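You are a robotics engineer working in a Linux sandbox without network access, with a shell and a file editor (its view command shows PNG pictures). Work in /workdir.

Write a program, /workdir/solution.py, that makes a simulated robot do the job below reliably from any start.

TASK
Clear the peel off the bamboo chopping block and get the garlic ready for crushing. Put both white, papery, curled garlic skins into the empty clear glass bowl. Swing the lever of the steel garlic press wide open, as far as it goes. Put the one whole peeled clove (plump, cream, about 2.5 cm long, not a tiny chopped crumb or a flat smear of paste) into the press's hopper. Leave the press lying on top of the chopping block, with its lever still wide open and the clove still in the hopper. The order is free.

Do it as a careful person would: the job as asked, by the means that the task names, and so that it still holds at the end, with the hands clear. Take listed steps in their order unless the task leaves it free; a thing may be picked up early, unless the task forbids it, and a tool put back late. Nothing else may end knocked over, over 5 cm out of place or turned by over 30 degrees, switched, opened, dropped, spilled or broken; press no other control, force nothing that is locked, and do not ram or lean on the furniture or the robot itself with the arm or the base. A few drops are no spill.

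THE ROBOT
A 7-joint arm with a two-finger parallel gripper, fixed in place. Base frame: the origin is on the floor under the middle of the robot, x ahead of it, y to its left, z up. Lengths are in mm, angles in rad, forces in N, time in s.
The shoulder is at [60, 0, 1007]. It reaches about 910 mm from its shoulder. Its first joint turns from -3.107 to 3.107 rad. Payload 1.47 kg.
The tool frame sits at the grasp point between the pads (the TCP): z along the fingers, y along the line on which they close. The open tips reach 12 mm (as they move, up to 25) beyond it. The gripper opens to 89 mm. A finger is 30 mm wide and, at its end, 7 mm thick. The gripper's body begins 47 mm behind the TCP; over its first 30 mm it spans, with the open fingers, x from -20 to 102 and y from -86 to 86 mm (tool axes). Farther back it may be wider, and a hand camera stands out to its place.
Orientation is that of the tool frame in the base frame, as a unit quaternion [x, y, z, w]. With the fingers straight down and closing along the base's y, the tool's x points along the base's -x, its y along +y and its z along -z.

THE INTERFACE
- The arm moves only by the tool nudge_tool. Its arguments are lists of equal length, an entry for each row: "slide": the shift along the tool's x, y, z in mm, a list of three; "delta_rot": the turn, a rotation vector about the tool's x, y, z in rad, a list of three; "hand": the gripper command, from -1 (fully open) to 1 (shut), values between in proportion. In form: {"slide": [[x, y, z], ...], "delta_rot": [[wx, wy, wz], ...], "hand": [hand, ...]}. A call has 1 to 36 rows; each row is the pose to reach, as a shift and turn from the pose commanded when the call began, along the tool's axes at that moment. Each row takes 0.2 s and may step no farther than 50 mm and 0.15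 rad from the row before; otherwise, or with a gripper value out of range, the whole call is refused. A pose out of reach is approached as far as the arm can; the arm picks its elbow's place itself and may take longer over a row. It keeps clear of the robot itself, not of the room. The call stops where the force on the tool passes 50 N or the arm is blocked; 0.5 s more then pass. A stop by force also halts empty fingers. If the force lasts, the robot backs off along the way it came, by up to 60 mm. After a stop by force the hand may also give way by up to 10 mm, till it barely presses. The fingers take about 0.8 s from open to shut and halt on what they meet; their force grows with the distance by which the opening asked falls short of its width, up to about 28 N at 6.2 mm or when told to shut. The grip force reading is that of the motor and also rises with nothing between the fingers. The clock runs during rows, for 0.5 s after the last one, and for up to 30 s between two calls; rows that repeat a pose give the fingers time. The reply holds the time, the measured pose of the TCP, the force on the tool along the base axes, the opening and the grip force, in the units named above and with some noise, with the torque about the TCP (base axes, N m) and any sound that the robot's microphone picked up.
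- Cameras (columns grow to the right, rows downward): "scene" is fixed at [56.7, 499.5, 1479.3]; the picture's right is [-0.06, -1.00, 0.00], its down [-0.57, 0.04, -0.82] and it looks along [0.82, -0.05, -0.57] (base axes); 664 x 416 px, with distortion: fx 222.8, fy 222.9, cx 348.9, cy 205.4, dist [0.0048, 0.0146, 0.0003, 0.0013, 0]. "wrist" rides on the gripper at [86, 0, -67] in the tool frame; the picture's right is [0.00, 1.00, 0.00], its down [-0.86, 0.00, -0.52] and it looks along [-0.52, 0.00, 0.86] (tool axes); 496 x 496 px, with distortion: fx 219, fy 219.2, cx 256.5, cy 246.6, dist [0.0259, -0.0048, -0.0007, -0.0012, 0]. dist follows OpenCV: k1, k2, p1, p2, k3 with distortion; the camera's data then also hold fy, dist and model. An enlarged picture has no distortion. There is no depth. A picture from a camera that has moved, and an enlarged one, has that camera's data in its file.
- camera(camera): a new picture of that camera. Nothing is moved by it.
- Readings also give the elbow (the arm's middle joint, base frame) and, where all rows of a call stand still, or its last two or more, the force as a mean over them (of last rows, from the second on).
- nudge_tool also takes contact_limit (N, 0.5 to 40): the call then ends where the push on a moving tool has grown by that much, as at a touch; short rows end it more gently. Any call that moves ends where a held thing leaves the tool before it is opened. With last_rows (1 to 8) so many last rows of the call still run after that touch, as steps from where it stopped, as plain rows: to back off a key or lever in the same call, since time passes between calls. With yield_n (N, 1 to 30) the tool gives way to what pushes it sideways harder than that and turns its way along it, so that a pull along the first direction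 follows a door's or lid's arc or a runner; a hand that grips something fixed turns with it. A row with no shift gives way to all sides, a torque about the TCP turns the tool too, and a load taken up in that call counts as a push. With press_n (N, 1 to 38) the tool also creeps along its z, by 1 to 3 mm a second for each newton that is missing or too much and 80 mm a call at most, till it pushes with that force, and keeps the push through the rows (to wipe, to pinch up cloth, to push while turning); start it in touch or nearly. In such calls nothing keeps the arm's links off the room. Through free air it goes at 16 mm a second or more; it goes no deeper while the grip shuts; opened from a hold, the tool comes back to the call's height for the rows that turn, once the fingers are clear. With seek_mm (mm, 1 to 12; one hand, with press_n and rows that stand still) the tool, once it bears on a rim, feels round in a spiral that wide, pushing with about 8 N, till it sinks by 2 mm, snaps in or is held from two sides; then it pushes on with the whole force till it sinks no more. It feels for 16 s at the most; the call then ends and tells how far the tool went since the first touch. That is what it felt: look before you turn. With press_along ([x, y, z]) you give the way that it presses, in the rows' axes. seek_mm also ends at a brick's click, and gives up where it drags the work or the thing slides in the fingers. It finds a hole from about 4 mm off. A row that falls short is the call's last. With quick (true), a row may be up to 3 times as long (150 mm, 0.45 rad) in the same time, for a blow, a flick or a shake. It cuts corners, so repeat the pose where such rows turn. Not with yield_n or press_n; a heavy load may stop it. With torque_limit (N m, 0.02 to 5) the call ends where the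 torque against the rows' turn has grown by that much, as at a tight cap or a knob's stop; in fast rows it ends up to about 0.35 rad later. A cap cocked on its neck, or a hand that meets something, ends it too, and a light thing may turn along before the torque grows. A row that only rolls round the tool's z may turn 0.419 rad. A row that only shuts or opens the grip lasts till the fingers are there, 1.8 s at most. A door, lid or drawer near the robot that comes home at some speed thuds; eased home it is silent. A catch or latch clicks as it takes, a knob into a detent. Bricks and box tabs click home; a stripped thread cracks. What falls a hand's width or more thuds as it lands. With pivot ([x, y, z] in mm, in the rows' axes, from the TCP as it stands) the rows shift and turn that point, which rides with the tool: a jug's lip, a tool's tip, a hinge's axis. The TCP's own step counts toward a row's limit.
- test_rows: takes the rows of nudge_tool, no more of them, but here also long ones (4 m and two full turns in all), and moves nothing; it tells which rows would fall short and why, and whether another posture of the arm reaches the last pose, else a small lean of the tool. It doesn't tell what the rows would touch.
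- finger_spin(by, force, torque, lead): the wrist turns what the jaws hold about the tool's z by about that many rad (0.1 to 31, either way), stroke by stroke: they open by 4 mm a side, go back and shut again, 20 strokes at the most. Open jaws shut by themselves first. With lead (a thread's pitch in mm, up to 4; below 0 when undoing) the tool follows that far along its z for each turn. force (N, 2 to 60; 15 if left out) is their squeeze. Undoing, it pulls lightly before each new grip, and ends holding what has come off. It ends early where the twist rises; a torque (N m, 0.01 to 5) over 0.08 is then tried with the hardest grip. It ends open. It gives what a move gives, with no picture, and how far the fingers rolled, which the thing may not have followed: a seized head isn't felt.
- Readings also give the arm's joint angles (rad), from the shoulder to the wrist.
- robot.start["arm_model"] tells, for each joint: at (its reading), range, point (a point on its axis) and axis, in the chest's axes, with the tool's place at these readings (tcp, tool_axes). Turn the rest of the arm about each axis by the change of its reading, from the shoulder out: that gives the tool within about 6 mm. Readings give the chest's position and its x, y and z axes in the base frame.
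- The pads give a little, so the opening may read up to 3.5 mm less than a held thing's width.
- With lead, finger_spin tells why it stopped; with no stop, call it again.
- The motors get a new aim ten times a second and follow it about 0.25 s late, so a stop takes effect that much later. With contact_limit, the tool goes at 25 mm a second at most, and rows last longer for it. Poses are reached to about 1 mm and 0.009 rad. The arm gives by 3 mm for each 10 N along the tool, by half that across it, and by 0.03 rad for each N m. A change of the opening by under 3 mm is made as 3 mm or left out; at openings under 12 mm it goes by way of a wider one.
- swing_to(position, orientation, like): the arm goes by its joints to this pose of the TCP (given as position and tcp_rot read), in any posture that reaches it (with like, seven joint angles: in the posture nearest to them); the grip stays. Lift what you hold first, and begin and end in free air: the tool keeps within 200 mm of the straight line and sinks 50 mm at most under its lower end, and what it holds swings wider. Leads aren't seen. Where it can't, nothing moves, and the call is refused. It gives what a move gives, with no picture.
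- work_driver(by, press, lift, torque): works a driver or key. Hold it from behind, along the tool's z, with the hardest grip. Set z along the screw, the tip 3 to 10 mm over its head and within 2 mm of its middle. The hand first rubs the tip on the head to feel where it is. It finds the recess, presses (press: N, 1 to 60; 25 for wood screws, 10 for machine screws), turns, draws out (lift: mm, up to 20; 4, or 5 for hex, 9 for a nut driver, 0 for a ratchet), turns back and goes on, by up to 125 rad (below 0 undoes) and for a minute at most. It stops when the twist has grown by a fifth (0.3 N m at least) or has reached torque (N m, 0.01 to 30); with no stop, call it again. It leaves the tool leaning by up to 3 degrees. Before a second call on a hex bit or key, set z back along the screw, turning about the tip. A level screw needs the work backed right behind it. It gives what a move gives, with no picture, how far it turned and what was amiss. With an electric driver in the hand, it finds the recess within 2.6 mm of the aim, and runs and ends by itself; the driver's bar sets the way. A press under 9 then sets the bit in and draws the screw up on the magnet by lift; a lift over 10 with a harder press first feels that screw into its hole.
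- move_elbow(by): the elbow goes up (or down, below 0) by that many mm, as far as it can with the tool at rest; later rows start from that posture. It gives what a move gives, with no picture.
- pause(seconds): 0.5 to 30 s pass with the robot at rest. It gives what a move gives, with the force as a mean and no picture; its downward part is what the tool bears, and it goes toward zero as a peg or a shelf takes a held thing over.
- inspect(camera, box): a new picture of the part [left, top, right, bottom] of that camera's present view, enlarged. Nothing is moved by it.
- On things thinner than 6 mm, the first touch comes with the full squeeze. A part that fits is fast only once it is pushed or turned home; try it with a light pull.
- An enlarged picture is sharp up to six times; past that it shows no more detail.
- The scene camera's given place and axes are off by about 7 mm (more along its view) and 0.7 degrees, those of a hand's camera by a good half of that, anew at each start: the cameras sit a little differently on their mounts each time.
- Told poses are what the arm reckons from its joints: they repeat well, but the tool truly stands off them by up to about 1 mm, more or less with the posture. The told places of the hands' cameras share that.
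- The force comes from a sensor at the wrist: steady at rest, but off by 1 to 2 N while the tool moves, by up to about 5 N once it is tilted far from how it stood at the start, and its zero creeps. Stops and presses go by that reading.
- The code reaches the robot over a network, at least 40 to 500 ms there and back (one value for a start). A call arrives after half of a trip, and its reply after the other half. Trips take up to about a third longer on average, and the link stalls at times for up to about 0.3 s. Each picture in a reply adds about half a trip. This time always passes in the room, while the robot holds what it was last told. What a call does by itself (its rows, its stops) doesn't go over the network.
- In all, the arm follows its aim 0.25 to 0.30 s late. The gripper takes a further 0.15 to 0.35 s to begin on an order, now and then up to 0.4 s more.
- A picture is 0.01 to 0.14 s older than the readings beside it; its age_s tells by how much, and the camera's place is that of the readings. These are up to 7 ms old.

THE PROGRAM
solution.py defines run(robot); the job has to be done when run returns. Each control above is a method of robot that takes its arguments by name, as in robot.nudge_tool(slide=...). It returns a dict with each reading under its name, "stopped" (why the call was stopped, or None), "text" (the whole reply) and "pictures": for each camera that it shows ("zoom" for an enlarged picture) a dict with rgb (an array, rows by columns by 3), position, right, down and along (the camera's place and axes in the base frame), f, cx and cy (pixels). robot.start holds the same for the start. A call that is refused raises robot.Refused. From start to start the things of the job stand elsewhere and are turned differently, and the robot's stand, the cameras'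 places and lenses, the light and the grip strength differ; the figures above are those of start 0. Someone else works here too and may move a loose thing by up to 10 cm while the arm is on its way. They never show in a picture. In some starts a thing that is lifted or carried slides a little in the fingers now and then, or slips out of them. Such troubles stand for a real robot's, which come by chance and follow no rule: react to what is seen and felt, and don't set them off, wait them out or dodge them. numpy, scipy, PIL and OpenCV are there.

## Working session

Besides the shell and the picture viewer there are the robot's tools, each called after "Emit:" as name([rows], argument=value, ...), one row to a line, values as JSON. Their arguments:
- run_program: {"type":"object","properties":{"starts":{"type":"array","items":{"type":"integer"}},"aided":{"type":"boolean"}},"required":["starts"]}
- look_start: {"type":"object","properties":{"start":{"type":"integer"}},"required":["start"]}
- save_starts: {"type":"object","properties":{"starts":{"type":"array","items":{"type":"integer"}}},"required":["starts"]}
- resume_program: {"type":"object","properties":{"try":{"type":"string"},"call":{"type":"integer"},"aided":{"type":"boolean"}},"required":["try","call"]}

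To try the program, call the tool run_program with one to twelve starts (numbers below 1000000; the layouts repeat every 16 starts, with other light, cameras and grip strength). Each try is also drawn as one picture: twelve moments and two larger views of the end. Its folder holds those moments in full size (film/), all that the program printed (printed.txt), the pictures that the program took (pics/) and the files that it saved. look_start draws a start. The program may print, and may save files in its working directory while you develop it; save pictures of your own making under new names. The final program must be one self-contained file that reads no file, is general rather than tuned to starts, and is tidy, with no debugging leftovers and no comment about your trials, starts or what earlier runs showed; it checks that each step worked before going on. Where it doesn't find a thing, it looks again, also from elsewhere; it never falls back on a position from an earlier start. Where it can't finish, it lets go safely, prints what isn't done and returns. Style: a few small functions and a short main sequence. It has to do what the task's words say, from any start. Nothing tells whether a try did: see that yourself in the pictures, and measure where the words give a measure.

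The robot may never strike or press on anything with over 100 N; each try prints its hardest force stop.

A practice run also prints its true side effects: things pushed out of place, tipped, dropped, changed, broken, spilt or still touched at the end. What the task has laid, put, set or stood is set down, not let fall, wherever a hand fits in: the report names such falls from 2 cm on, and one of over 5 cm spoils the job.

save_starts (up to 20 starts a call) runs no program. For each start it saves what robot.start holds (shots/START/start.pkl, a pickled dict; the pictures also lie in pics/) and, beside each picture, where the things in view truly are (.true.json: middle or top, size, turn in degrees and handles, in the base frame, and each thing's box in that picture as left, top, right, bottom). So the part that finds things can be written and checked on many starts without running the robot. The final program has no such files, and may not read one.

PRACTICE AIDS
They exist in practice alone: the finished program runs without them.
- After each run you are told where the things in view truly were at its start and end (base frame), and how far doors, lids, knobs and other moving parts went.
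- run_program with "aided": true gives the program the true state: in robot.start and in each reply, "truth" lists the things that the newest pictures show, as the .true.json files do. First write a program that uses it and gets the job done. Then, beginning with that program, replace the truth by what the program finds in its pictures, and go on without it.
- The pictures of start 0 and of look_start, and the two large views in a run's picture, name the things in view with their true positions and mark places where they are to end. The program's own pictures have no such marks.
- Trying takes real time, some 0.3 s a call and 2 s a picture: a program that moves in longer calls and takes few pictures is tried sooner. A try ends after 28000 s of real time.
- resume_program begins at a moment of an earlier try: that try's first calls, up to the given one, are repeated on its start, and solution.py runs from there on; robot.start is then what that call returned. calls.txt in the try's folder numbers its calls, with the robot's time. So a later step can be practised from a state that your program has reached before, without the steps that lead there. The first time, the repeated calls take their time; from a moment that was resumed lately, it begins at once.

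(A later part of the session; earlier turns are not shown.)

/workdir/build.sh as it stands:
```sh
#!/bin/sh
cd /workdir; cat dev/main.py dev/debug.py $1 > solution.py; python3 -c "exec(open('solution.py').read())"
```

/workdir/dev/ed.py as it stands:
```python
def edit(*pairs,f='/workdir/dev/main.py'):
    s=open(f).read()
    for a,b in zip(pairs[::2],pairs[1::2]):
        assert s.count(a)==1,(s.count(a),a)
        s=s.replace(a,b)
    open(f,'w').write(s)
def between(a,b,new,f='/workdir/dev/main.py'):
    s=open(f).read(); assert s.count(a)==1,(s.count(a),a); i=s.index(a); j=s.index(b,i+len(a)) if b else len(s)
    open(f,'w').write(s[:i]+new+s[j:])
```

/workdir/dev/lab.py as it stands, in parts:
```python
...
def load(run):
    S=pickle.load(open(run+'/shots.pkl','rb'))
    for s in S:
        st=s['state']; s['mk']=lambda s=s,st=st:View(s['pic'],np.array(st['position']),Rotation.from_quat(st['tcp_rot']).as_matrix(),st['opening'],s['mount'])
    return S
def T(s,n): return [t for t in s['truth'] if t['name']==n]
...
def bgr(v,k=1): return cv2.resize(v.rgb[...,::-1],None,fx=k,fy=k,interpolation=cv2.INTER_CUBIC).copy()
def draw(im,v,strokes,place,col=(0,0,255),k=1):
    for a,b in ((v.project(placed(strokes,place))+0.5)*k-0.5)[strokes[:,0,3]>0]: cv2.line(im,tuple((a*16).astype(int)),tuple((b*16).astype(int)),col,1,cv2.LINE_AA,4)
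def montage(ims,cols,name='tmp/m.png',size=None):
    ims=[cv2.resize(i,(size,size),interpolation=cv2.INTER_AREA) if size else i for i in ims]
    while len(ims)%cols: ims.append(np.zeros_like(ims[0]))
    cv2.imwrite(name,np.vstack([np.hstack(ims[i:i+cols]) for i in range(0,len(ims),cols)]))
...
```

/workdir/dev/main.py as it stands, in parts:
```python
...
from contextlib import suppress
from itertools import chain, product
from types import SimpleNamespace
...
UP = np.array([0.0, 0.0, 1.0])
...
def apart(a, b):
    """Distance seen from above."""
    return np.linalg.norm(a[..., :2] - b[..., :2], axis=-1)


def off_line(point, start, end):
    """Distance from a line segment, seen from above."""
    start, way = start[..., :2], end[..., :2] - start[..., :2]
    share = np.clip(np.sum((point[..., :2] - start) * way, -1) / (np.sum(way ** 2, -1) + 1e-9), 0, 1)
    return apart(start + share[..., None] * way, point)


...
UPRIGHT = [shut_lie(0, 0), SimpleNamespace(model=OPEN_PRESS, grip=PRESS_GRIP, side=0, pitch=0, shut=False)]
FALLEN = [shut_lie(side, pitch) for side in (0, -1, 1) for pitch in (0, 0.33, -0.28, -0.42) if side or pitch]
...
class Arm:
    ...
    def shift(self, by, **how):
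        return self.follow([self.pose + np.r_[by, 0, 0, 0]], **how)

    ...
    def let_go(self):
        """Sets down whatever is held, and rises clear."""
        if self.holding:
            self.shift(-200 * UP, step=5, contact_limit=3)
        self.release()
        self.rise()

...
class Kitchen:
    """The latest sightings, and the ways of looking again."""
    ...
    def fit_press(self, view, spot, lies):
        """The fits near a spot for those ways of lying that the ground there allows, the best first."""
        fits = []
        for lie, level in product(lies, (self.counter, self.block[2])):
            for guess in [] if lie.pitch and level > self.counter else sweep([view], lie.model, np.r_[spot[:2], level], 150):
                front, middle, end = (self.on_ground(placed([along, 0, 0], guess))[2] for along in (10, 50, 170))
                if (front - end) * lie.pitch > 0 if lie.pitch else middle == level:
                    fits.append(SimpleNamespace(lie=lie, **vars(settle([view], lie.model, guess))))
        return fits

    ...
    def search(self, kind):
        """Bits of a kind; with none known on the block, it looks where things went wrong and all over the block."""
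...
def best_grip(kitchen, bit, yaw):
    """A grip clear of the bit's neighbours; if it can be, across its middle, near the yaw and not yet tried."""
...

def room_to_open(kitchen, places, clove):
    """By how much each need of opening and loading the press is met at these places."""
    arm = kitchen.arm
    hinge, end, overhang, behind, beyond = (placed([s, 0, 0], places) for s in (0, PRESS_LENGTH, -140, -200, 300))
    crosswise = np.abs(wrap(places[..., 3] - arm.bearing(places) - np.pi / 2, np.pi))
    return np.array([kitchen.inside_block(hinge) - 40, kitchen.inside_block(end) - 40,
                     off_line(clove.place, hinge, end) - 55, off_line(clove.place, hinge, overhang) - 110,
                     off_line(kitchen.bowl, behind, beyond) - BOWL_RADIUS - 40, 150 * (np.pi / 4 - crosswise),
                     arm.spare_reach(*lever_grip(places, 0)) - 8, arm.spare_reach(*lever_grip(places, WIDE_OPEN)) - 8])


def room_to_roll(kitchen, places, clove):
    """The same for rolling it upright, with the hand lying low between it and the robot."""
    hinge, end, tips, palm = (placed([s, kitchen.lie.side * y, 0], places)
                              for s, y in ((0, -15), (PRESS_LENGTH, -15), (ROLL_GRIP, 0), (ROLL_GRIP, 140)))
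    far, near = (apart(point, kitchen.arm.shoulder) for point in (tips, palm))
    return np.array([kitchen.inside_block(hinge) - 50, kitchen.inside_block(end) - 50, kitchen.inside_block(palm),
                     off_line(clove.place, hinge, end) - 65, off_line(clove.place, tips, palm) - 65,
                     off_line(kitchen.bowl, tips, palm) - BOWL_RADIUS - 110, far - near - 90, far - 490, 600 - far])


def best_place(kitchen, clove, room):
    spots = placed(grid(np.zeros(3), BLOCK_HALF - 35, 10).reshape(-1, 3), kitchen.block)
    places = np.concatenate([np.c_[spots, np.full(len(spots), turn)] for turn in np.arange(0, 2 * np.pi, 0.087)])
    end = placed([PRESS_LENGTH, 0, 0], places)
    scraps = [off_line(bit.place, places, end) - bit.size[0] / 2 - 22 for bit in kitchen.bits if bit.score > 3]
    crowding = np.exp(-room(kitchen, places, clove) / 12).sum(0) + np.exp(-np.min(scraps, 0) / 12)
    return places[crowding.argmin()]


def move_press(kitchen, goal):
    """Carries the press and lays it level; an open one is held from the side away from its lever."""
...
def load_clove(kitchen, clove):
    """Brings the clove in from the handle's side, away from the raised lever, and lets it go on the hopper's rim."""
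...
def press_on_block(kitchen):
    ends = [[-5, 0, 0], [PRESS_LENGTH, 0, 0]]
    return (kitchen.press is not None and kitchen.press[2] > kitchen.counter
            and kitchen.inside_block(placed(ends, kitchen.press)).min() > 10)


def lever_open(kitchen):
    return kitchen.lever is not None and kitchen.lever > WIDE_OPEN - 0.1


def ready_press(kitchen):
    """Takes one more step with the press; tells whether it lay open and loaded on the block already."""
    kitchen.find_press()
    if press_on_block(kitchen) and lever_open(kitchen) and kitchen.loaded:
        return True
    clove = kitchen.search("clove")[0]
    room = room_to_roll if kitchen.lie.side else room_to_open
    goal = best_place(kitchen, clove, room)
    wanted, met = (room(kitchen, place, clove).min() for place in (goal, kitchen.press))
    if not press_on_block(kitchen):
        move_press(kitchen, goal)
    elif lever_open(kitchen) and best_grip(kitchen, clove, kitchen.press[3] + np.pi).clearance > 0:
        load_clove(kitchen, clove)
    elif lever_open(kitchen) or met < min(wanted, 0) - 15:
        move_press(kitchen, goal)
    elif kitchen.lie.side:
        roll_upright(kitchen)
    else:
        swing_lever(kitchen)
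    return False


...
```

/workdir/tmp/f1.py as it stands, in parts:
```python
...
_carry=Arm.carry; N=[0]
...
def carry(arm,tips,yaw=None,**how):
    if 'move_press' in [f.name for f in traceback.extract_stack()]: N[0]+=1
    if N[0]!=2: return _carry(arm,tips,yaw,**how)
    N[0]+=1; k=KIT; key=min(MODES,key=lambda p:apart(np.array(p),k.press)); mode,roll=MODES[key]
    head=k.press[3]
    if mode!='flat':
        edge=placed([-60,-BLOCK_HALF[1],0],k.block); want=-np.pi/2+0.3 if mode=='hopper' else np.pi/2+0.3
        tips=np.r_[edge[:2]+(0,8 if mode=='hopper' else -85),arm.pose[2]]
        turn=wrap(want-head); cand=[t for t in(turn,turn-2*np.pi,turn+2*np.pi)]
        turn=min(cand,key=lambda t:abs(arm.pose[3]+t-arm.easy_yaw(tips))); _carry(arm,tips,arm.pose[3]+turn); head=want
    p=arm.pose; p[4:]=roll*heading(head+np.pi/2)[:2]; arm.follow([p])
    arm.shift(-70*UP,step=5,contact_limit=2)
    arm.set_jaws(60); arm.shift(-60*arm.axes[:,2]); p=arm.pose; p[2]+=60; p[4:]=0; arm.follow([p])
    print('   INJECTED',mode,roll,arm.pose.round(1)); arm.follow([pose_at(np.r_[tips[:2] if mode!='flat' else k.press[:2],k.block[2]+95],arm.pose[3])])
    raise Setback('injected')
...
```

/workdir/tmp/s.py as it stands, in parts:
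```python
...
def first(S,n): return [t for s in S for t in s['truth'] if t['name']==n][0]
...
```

```bash
cd /workdir; cat > tmp/e.py <<'E'
exec(open('/workdir/dev/ed.py').read())
edit('if (front - end) * lie.pitch > 0 if lie.pitch else middle == level:','if (front - end) * lie.pitch > 0 if lie.pitch else max(front, end) <= middle == level:',
'"""The fits near a spot for those ways of lying that the ground there allows, the best first."""','"""The fits near a spot for those ways of lying that the ground there allows."""',
'self.shift(-200 * UP, step=5, contact_limit=3)','self.shift(-330 * UP, step=5, contact_limit=3)',
'''off_line(clove.place, hinge, end) - 55, off_line(clove.place, hinge, overhang) - 110,''','''off_line(clove, hinge, end) - 55, off_line(clove, hinge, overhang) - 110,''',
'''off_line(clove.place, hinge, end) - 65, off_line(clove.place, tips, palm) - 65,''','''off_line(clove, hinge, end) - 65, off_line(clove, tips, palm) - 65,''')
between('    clove = kitchen.search("clove")[0]\n','    elif kitchen.lie.side:','''    clove = None if kitchen.loaded else kitchen.search("clove")[0]
    room = partial(room_to_roll if kitchen.lie.side else room_to_open, kitchen, clove.place if clove else kitchen.bowl)
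    goal = best_place(kitchen, room)
    if not press_on_block(kitchen):
        move_press(kitchen, goal)
    elif lever_open(kitchen) and (best_grip(kitchen, clove, 0).clearance > 0 or apart(goal, kitchen.press) < 10):
        load_clove(kitchen, clove)
    elif lever_open(kitchen) or room(kitchen.press).min() < min(room(goal).min(), 0) - 15:
        move_press(kitchen, goal)
''')
edit('def room_to_open(kitchen, places, clove):','def room_to_open(kitchen, clove, places):','def room_to_roll(kitchen, places, clove):','def room_to_roll(kitchen, clove, places):',
'def best_place(kitchen, clove, room):','def best_place(kitchen, room):','np.exp(-room(kitchen, places, clove) / 12).sum(0) + np.exp(-np.min(scraps, 0) / 12)','np.exp(-room(places) / 12).sum(0) + np.exp(-np.min(scraps, 0, initial=99) / 12)',
'from itertools import','from functools import partial\nfrom itertools import',
'best_grip(kitchen, clove, 0).clearance > 0','best_grip(kitchen, clove, np.pi).clearance > 0')
edit("if N[0]!=2: return _carry(arm,tips,yaw,**how)\n    N[0]+=1;","if N[0]<0 or yaw is None or 'move_press' not in [f.name for f in traceback.extract_stack()]: return _carry(arm,tips,yaw,**how)\n    N[0]=-99;",f='/workdir/dev/inject2.py')
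E
python3 tmp/e.py; cat dev/inject2.py > tmp/f1.py; cat >> tmp/f1.py <<'E'
MODES={(366,-269):('handle',0.9),(443,-134):('hopper',0),(523,-188):('hopper',-0.9),(464,-370):('handle',0)}
E
./build.sh tmp/f1.py; python3 -c "
import numpy as np
print(np.min([],0,initial=99))"
```

```text
99.0
```

Emit:
run_program(starts=[23,26,131,28], aided=true)

```text
start 23: the program ran to its end; ended at 277 s after 112 calls; force stops 0; side effects: none; picture: runs/033_start23/film.png
truly, at the start (base frame, mm): garlic skin middle [637.0, 218.0, 929.0], turned 59.0 degrees; glass scraps bowl middle [597.0, -72.0, 913.0], turned -62.0 degrees; garlic skin middle [559.0, 306.0, 931.0], turned -125.0 degrees; garlic press lever middle [445.0, -243.0, 916.0], turned to -0.0 degrees (shut 0.0, open 140.0); peeled garlic clove middle [518.0, 274.0, 930.0], turned -90.0 degrees; garlic press hopper top [390.0, -261.0, 885.0], turned 18.0 degrees; garlic press middle [450.0, -242.0, 901.0], turned 18.0 degrees; chopping block top top [518.0, 274.0, 923.0], turned -90.0 degrees
truly, at the end (base frame, mm): garlic skin middle [637.0, 218.0, 929.0], turned 59.0 degrees; glass scraps bowl middle [600.0, -72.0, 913.0], turned -67.0 degrees; garlic skin middle [559.0, 306.0, 931.0], turned -125.0 degrees; garlic press lever middle [431.0, 56.0, 1012.0], turned to 140.0 degrees (shut 0.0, open 140.0); peeled garlic clove middle [434.0, 145.0, 933.0], turned 102.0 degrees; garlic press hopper top [439.0, 144.0, 927.0], turned 85.0 degrees; garlic press middle [445.0, 206.0, 944.0], turned 85.0 degrees; chopping block top top [518.0, 274.0, 923.0], turned -90.0 degrees; crumb of garlic middle [378.0, 193.0, 925.0], turned -90.0 degrees; crumb of garlic middle [402.0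, 168.0, 925.0], turned -90.0 degrees; garlic paste middle [372.0, 213.0, 925.0]; garlic paste middle [389.0, 252.0, 925.0]; garlic paste middle [360.0, 281.0, 924.0]; crumb of garlic middle [416.0, 298.0, 926.0], turned -90.0 degrees; crumb of garlic middle [404.0, 314.0, 925.0], turned -90.0 degrees; crumb of garlic middle [415.0, 333.0, 927.0], turned -90.0 degrees
truly, parts that move: garlic press lever turns from 0 (shut) to 140 (open) degrees: -0 at the start, -0 to 140 on the way, 140 at the end; top utensil unit drawer slides from 0 (shut) to 475 (open) mm: 0 at the start, 0 to 0 on the way, 0 at the end
Setback: injected.
Not done: both skins in the bowl.
end 262s, 23 pictures, elbow (1108.1, 196.8) q [1.2 1.1 1.4 2.4 0.6 2.3 2.3] swings 18 115s

start 26: the program ran to its end; ended at 288 s after 121 calls; force stops 0; side effects: none; picture: runs/033_start26/film.png
truly, at the start (base frame, mm): garlic skin middle [495.0, 187.0, 929.0], turned 110.0 degrees; glass scraps bowl middle [559.0, -265.0, 913.0], turned 165.0 degrees; garlic skin middle [618.0, 182.0, 931.0], turned 145.0 degrees; garlic press lever middle [376.0, -197.0, 916.0], turned to -0.0 degrees (shut 0.0, open 140.0); peeled garlic clove middle [467.0, 124.0, 930.0], turned -90.0 degrees; garlic press hopper top [419.0, -158.0, 885.0], turned -138.0 degrees; garlic press middle [372.0, -200.0, 901.0], turned -138.0 degrees; chopping block top top [468.0, 124.0, 923.0], turned -90.0 degrees; crumb of garlic middle [351.0, 18.0, 925.0], turned -90.0 degrees; crumb of garlic middle [328.0, 43.0, 925.0], turned -90.0 degrees; garlic paste middle [322.0, 63.0, 925.0]; garlic paste middle [339.0, 102.0, 925.0]; bamboo chopping block middle [468.0, 124.0, 901.0], turned -90.0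 degrees; garlic paste middle [310.0, 131.0, 924.0]; crumb of garlic middle [366.0, 148.0, 926.0], turned -90.0 degrees; crumb of garlic middle [354.0, 164.0, 925.0], turned -90.0 degrees
truly, at the end (base frame, mm): garlic skin middle [495.0, 187.0, 929.0], turned 110.0 degrees; glass scraps bowl middle [559.0, -265.0, 913.0], turned 165.0 degrees; garlic skin middle [618.0, 182.0, 931.0], turned 145.0 degrees; garlic press lever middle [485.0, -22.0, 1012.0], turned to 140.0 degrees (shut 0.0, open 140.0); peeled garlic clove middle [513.0, 65.0, 935.0], turned -102.0 degrees; garlic press hopper top [513.0, 62.0, 927.0], turned 71.0 degrees; garlic press middle [533.0, 122.0, 944.0], turned 71.0 degrees; chopping block top top [468.0, 124.0, 923.0], turned -90.0 degrees; garlic paste middle [339.0, 102.0, 925.0]; crumb of garlic middle [328.0, 43.0, 925.0], turned -90.0 degrees; garlic paste middle [322.0, 63.0, 925.0]; crumb of garlic middle [366.0, 148.0, 926.0], turned -90.0 degrees; garlic paste middle [310.0, 131.0, 924.0]; crumb of garlic middle [354.0, 164.0, 925.0], turned -90.0 degrees; crumb of garlic middle [365.0, 183.0, 927.0], turned -90.0 degrees; bamboo chopping block middle [468.0, 124.0, 901.0], turned -90.0 degrees
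truly, parts that move: garlic press lever turns from 0 (shut) to 140 (open) degrees: -0 at the start, -0 to 140 on the way, 140 at the end; hob power key slides from 0 (shut) to 2 (open) mm: -0 at the start, -0 to -0 on the way, -0 at the end
Setback: injected.
Not done: both skins in the bowl.
end 274s, 27 pictures, elbow (1116.0, 271.0) q [1.  1.3 1.5 2.5 0.5 2.2 2.2] swings 18 104s

start 131: the program ran to its end; ended at 802 s after 244 calls; force stops 0; side effects: none; picture: runs/033_start131/film.png
truly, at the start (base frame, mm): garlic skin middle [674.0, 280.0, 929.0], turned 65.0 degrees; glass scraps bowl middle [627.0, -132.0, 913.0], turned 85.0 degrees; garlic skin middle [560.0, 233.0, 931.0], turned -16.0 degrees; garlic press lever middle [441.0, -182.0, 916.0], turned to -0.0 degrees (shut 0.0, open 140.0); peeled garlic clove middle [517.0, 224.0, 930.0], turned -90.0 degrees; garlic press hopper top [498.0, -186.0, 885.0], turned 176.0 degrees; garlic press middle [435.0, -182.0, 901.0], turned 176.0 degrees; chopping block top top [518.0, 224.0, 923.0], turned -90.0 degrees; garlic paste middle [360.0, 231.0, 924.0]; crumb of garlic middle [404.0, 264.0, 925.0], turned -90.0 degrees; garlic paste middle [389.0, 202.0, 925.0]; crumb of garlic middle [415.0, 283.0, 927.0], turned -90.0 degrees; crumb of garlic middle [416.0, 248.0, 926.0], turned -90.0 degrees; garlic paste middle [372.0, 163.0, 925.0]; bamboo chopping block middle [518.0, 224.0, 901.0], turned -90.0 degrees
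truly, at the end (base frame, mm): garlic skin middle [674.0, 280.0, 929.0], turned 65.0 degrees; glass scraps bowl middle [627.0, -132.0, 913.0], turned 85.0 degrees; garlic skin middle [557.0, 233.0, 931.0], turned -22.0 degrees; garlic press lever middle [433.0, 21.0, 1012.0], turned to 140.0 degrees (shut 0.0, open 140.0); peeled garlic clove middle [446.0, 107.0, 935.0], turned -98.0 degrees; garlic press hopper top [442.0, 109.0, 927.0], turned 84.0 degrees; garlic press middle [448.0, 171.0, 944.0], turned 84.0 degrees; chopping block top top [518.0, 224.0, 923.0], turned -90.0 degrees; crumb of garlic middle [378.0, 143.0, 925.0], turned -90.0 degrees; crumb of garlic middle [402.0, 118.0, 925.0], turned -90.0 degrees; garlic paste middle [372.0, 163.0, 925.0]; garlic paste middle [389.0, 202.0, 925.0]; garlic paste middle [360.0, 231.0, 924.0]; crumb of garlic middle [416.0, 248.0, 926.0], turned -90.0 degrees; crumb of garlic middle [404.0, 264.0, 925.0], turned -90.0 degrees; crumb of garlic middle [415.0, 283.0, 927.0], turned -90.0 degrees
truly, parts that move: garlic press lever turns from 0 (shut) to 140 (open) degrees: -0 at the start, -0 to 140 on the way, 140 at the end; dial turns from 0 (shut) to 355 (open) degrees: 0 at the start, 0 to 0 on the way, 0 at the end
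Setback: injected.
Setback: what was carried slipped out.
Setback: the fingers landed on the press.
Not done: both skins in the bowl.
end 788s, 58 pictures, elbow (1107.1, 206.2) q [1.3 1.3 1.5 2.5 2.4 2.4 2.3] swings 50 480s

start 28: the program ran to its end; ended at 723 s after 222 calls; force stops 0; side effects: none; picture: runs/033_start28/film.png
truly, at the start (base frame, mm): garlic skin middle [628.0, -33.0, 929.0], turned 144.0 degrees; glass scraps bowl middle [709.0, -230.0, 913.0], turned -114.0 degrees; garlic skin middle [578.0, -1.0, 931.0], turned -89.0 degrees; garlic press lever middle [497.0, -294.0, 916.0], turned to -0.0 degrees (shut 0.0, open 140.0); peeled garlic clove middle [617.0, 174.0, 930.0], turned -90.0 degrees; garlic press hopper top [474.0, -347.0, 885.0], turned 67.0 degrees; garlic press middle [499.0, -289.0, 901.0], turned 67.0 degrees; chopping block top top [618.0, 174.0, 923.0], turned -90.0 degrees; garlic paste middle [472.0, 113.0, 925.0]; garlic paste middle [489.0, 151.0, 925.0]; garlic paste middle [460.0, 181.0, 924.0]; crumb of garlic middle [516.0, 198.0, 926.0], turned -90.0 degrees; crumb of garlic middle [504.0, 214.0, 925.0], turned -90.0 degrees; crumb of garlic middle [515.0, 233.0, 927.0], turned -90.0 degrees; bamboo chopping block middle [618.0, 174.0, 901.0], turned -90.0 degrees
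truly, at the end (base frame, mm): garlic skin middle [628.0, -33.0, 929.0], turned 144.0 degrees; glass scraps bowl middle [709.0, -230.0, 913.0], turned -114.0 degrees; garlic skin middle [578.0, -1.0, 931.0], turned -89.0 degrees; garlic press lever middle [540.0, -29.0, 1012.0], turned to 140.0 degrees (shut 0.0, open 140.0); peeled garlic clove middle [551.0, 59.0, 934.0], turned 6.0 degrees; garlic press hopper top [550.0, 59.0, 927.0], turned 84.0 degrees; garlic press middle [556.0, 122.0, 944.0], turned 84.0 degrees; chopping block top top [618.0, 174.0, 923.0], turned -90.0 degrees; crumb of garlic middle [478.0, 93.0, 925.0], turned -90.0 degrees; garlic paste middle [472.0, 113.0, 925.0]; crumb of garlic middle [502.0, 68.0, 925.0], turned -90.0 degrees; garlic paste middle [489.0, 151.0, 925.0]; garlic paste middle [460.0, 181.0, 924.0]; crumb of garlic middle [516.0, 198.0, 926.0], turned -90.0 degrees; crumb of garlic middle [504.0, 214.0, 925.0], turned -90.0 degrees; crumb of garlic middle [515.0, 233.0, 927.0], turned -90.0 degrees
truly, parts that move: garlic press lever turns from 0 (shut) to 140 (open) degrees: -0 at the start, -0 to 140 on the way, 140 at the end; top utensil unit drawer slides from 0 (shut) to 475 (open) mm: 0 at the start, 0 to 0 on the way, 0 at the end; second utensil unit drawer slides from 0 (shut) to 475 (open) mm: 0 at the start, 0 to 0 on the way, 0 at the end; dial turns from 0 (shut) to 355 (open) degrees: 0 at the start, 0 to 0 on the way, 0 at the end
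Setback: injected.
Setback: what was carried slipped out.
Setback: the press is no longer where it was.
Not done: both skins in the bowl.
end 719s, 56 pictures, elbow (1108.9, 242.9) q [1.  1.3 0.6 2.5 1.3 2.3 2.2] swings 51 505s
```

```bash
cd /workdir; for r in 23 26 131 28; do echo == $r; sed -n '/INJECTED/,/swing_lever/p' runs/033_start$r/log.txt | cut -c1-150 | grep -v -E "  bit |REFUSED" | head -22; done
```

```text
== 23
   INJECTED handle 0.9 [ 502.3  -23.6 1032.6    5.     0.     0. ]
Setback: injected.
      ~garlic press now (430.0, 13.0, 928.0) [(115.0, 20)]
   press [460.45 -58.85 880.65   1.98] 0.53 0.36 lie 0 -0.28 lever 0 loaded False err [11.   1.3] -1.8deg true lever -0.0 tilt 20
[120s #50] move_press [437.13 123.2  923.65   1.48]
      ~garlic skin now (559.0, 306.0, 931.0) [(-125.0, 0)]
   there? True 0.46 [ 1.   -0.5   0.    0.03] err [10.2  1.4] 0.1deg true lever -0.0 tilt 20
   lower 0.7 [439.7 153.4 930.4] lean 0.1 q7 1.998 open 34.0 28.3
      ~garlic press now (445.0, 211.0, 944.0) [(85.0, 0)]
   press [436.46 123.74 923.65   1.48] 0.63 0.4 lie 0 0 lever 0 loaded False err [0.7 0.5] -0.3deg true lever -0.0 tilt 0
[163s #65] swing_lever
== 26
   INJECTED hopper 0 [ 406.7  -92.8 1048.6    5.     0.     0. ]
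Setback: injected.
      ~garlic press now (421.0, -148.0, 929.0) [(-73.0, 19)]
   press [392.88 -62.89 880.15   5.01] 0.49 0.34 lie 0 0.33 lever 0 loaded False err [-10.9  -0.9] 0.2deg true lever -0.0 tilt 19
[104s #50] move_press [477.34 -36.29 923.15   1.13]
   there? True 0.55 [ 1.5  -2.    0.   -0.01] err [-8.5 -0.2] -0.2deg true lever -0.0 tilt 19
   lower 1.1 [489.8  -8.9 930.2] lean 0.1 q7 -1.091 open 34.0 27.8
      ~garlic press now (515.0, 46.0, 944.0) [(65.0, 0)]
   press [477.88 -34.05 923.15   1.13] 0.64 0.43 lie 0 0 lever 0 loaded False err [-0.1 -0.1] -0.5deg true lever -0.0 tilt 0
[148s #65] swing_lever
== 131
   INJECTED hopper -0.9 [ 503.2   19.6 1039.3    5.    -0.     0. ]
Setback: injected.
      ~garlic press now (494.0, -51.0, 923.0) [(-89.0, 90)]
   press [472.27  29.89 880.07   4.74] 0.58 0.39 lie -1 0.33 lever 0 loaded False err [  1.5 -34.6] 0.4deg true lever -0.0 tilt 90
[508s #128] move_press [618.72 253.84 923.07   4.61]
   there? True 0.58 [-0.25 -1.25  0.    0.  ] err [  2.7 -34.8] 0.4deg true lever -0.0 tilt 90
Setback: what was carried slipped out.
      ~garlic press now (499.0, -61.0, 921.0) [(-77.0, 86)]
   press [461.01  16.66 880.07   4.94] 0.45 0.3 lie -1 0.33 lever 0 loaded False err [ -0.7 -35.8] -0.1deg true lever -0.0 tilt 86
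[544s #140] move_press [618.72 253.84 923.07   4.61]
   there? True 0.57 [ 0.5 -2.   0.   0. ] err [  1.3 -35.8] -0.1deg true lever -0.0 tilt 86
   lower 2.6 [636.4 181.9 932.1] lean 0.2 q7 -1.049 open 36.9 26.7
      ~garlic press now (629.0, 161.0, 938.0) [(-96.0, 90)]
   press [618.66 250.84 923.07   4.62] 0.65 0.42 lie -1 0 lever 0 loaded False err [ -0.2 -34.3] 0.5deg true lever -0.0 tilt 90
[587s #155] roll_upright
   there? True 0.55 [ 0.5  -2.75  0.   -0.01] err [  2.4 -33.8] 0.0deg true lever -0.0 tilt 90
      ~garlic press now (600.0, 164.0, 944.0) [(-89.0, 0)]
   press [598.13 252.07 923.07   4.74] 0.65 0.46 lie 0 0 lever 0 loaded False err [-0.1  0.4] 0.7deg true lever -0.0 tilt 0
[629s #168] move_press [438.87  83.68 923.07   1.48]
   there? True 0.66 [ 0.75  0.75  0.   -0.01] err [-0.8  1.1] 0.4deg true lever -0.0 tilt 0
Setback: the fingers landed on the press.
   press [598.08 252.09 923.07   4.74] 0.64 0.47 lie 0 0 lever 0 loaded False err [-0.1  0.4] 0.7deg true lever -0.0 tilt 0
== 28
   INJECTED handle 0 [ 557.6 -135.1 1048.4    1.9   -0.    -0. ]
Setback: injected.
      ~garlic press now (537.0, -87.0, 928.0) [(114.0, 20)]
   press [ 567.78 -158.21  880.09    1.97] 0.52 0.45 lie 0 -0.28 lever 0 loaded False err [11.1  0.3] -1.2deg true lever -0.0 tilt 20
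[115s #54] move_press [547.38  24.44 923.09   1.48]
   there? True 0.41 [ 1.25 -3.    0.    0.02] err [7.8 1. ] 0.2deg true lever -0.0 tilt 20
      STOP row 6: the held thing left the tool; the commande [553. -32. 988.] 0.0 22.8
Setback: what was carried slipped out.
      ~garlic press now (552.0, -41.0, 937.0) [(92.0, 6)]
   press [ 561.8  -124.33  880.09    1.65] 0.45 0.32 lie 0 -0.28 lever 0 loaded False err [ 5.4 -4.8] 2.6deg true lever -0.0 tilt 6
[512s #143] move_press [547.38  24.44 923.09   1.48]
   there? False 0.13 [-8.25  4.    0.   -0.04] err [9.8 2.2] 0.1deg true lever -0.0 tilt 6
Setback: the press is no longer where it was.
   press [ 561.59 -124.77  880.09    1.65] 0.44 0.32 lie 0 -0.28 lever 0 loaded False err [ 5.  -4.6] 2.6deg true lever -0.0 tilt 6
[590s #160] move_press [547.38  24.44 923.09   1.48]
   there? True 0.13 [-29.   -24.5    0.    -0.02] err [-18.4  24.6] 1.2deg true lever -0.0 tilt 6
   lower -3.3 [550.5  55.5 925.8] lean 0.6 q7 1.803 open 33.7 28.2
      ~garlic press now (557.0, 121.0, 944.0) [(85.0, 0)]
   press [547.46  33.48 923.09   1.47] 0.63 0.47 lie 0 0 lever 0 loaded False err [0.3 1.3] -0.6deg true lever -0.0 tilt 0
[629s #174] swing_lever
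```

```bash
cd /workdir; cat > tmp/a.py <<'E'
exec(open('dev/lab.py').read())
ims=[]
for r,t0 in (('033_start131',80),('033_start28',140)):
    S=[s for s in load('runs/'+r) if s['tag']=='find_press' and s['t']>t0][:3]
    for s in S:
        v=s['mk'](); K=Kitchen.__new__(Kitchen); K.__dict__.update(s['kitchen'])
        fits=sorted(K.fit_press(v,s['point'],UPRIGHT+FALLEN),key=lambda f:-f.score)[:3]
        print(r,round(s['t']),s['point'].round(),[(f.lie.side,f.lie.pitch,f.lie.shut,round(f.score,2),f.place.round(1)) for f in fits],[t['centre'] for t in T(s,'garlic press')])
        im=bgr(v)
        if fits:
            for p in fits[0].model: draw(im,v,p,fits[0].place)
        ims.append(im)
montage(ims,3,size=450)
E
python3 tmp/a.py | cut -c1-330
```

```text
033_start131 98 [ 473. -184.  910.] [(1, -0.28, True, np.float64(0.28), array([ 473.7, -145.5,  880.1,    1.5])), (1, -0.42, True, np.float64(0.24), array([ 468.7, -144.8,  880.1,    1.6])), (-1, -0.42, True, np.float64(0.22), array([ 504.7, -151.8,  880.1,    1.5]))] [[494.0, -51.0, 923.0]]
033_start131 114 [478. -96. 910.] [(1, 0.33, True, np.float64(0.35), array([525.6,  32.1, 880.1,   4.7])), (-1, 0.33, True, np.float64(0.34), array([475.6,  33.1, 880.1,   4.7])), (0, 0, True, np.float64(0.32), array([460.8,  -0.7, 923.1,   3.1]))] [[494.0, -51.0, 923.0]]
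033_start131 131 [459.   7. 953.] [(-1, 0.33, True, np.float64(0.34), array([475. ,  32.1, 880.1,   4.7])), (1, 0.33, True, np.float64(0.29), array([533. ,  30.1, 880.1,   4.6])), (0, 0, False, np.float64(0.28), array([518. ,   2.3, 923.1,   3.1]))] [[494.0, -51.0, 923.0]]
033_start28 150 [ 548. -112.  910.] [(0, -0.28, True, np.float64(0.35), array([ 560.9, -122.1,  880.1,    1.6])), (0, 0, True, np.float64(0.3), array([563.4, -40.9, 923.1,   6.2])), (1, -0.28, True, np.float64(0.27), array([ 534.9, -126.6,  880.1,    1.6]))] [[552.0, -41.0, 937.0]]
033_start28 165 [558. -72. 910.] [(0, -0.28, True, np.float64(0.37), array([ 560.1, -124.9,  880.1,    1.6])), (0, 0, True, np.float64(0.32), array([546.9,  47.6, 923.1,   4.7])), (0, 0.33, True, np.float64(0.31), array([542.9,  55.8, 880.1,   4.8]))] [[552.0, -41.0, 937.0]]
033_start28 181 [553. -32. 953.] [(0, -0.28, True, np.float64(0.35), array([ 560.6, -127.4,  880.1,    1.6])), (0, 0, True, np.float64(0.34), array([547.4,  46.9, 923.1,   4.7])), (0, 0.33, True, np.float64(0.31), array([543.1,  56.9, 880.1,   4.8]))] [[552.0, -41.0, 937.0]]
```

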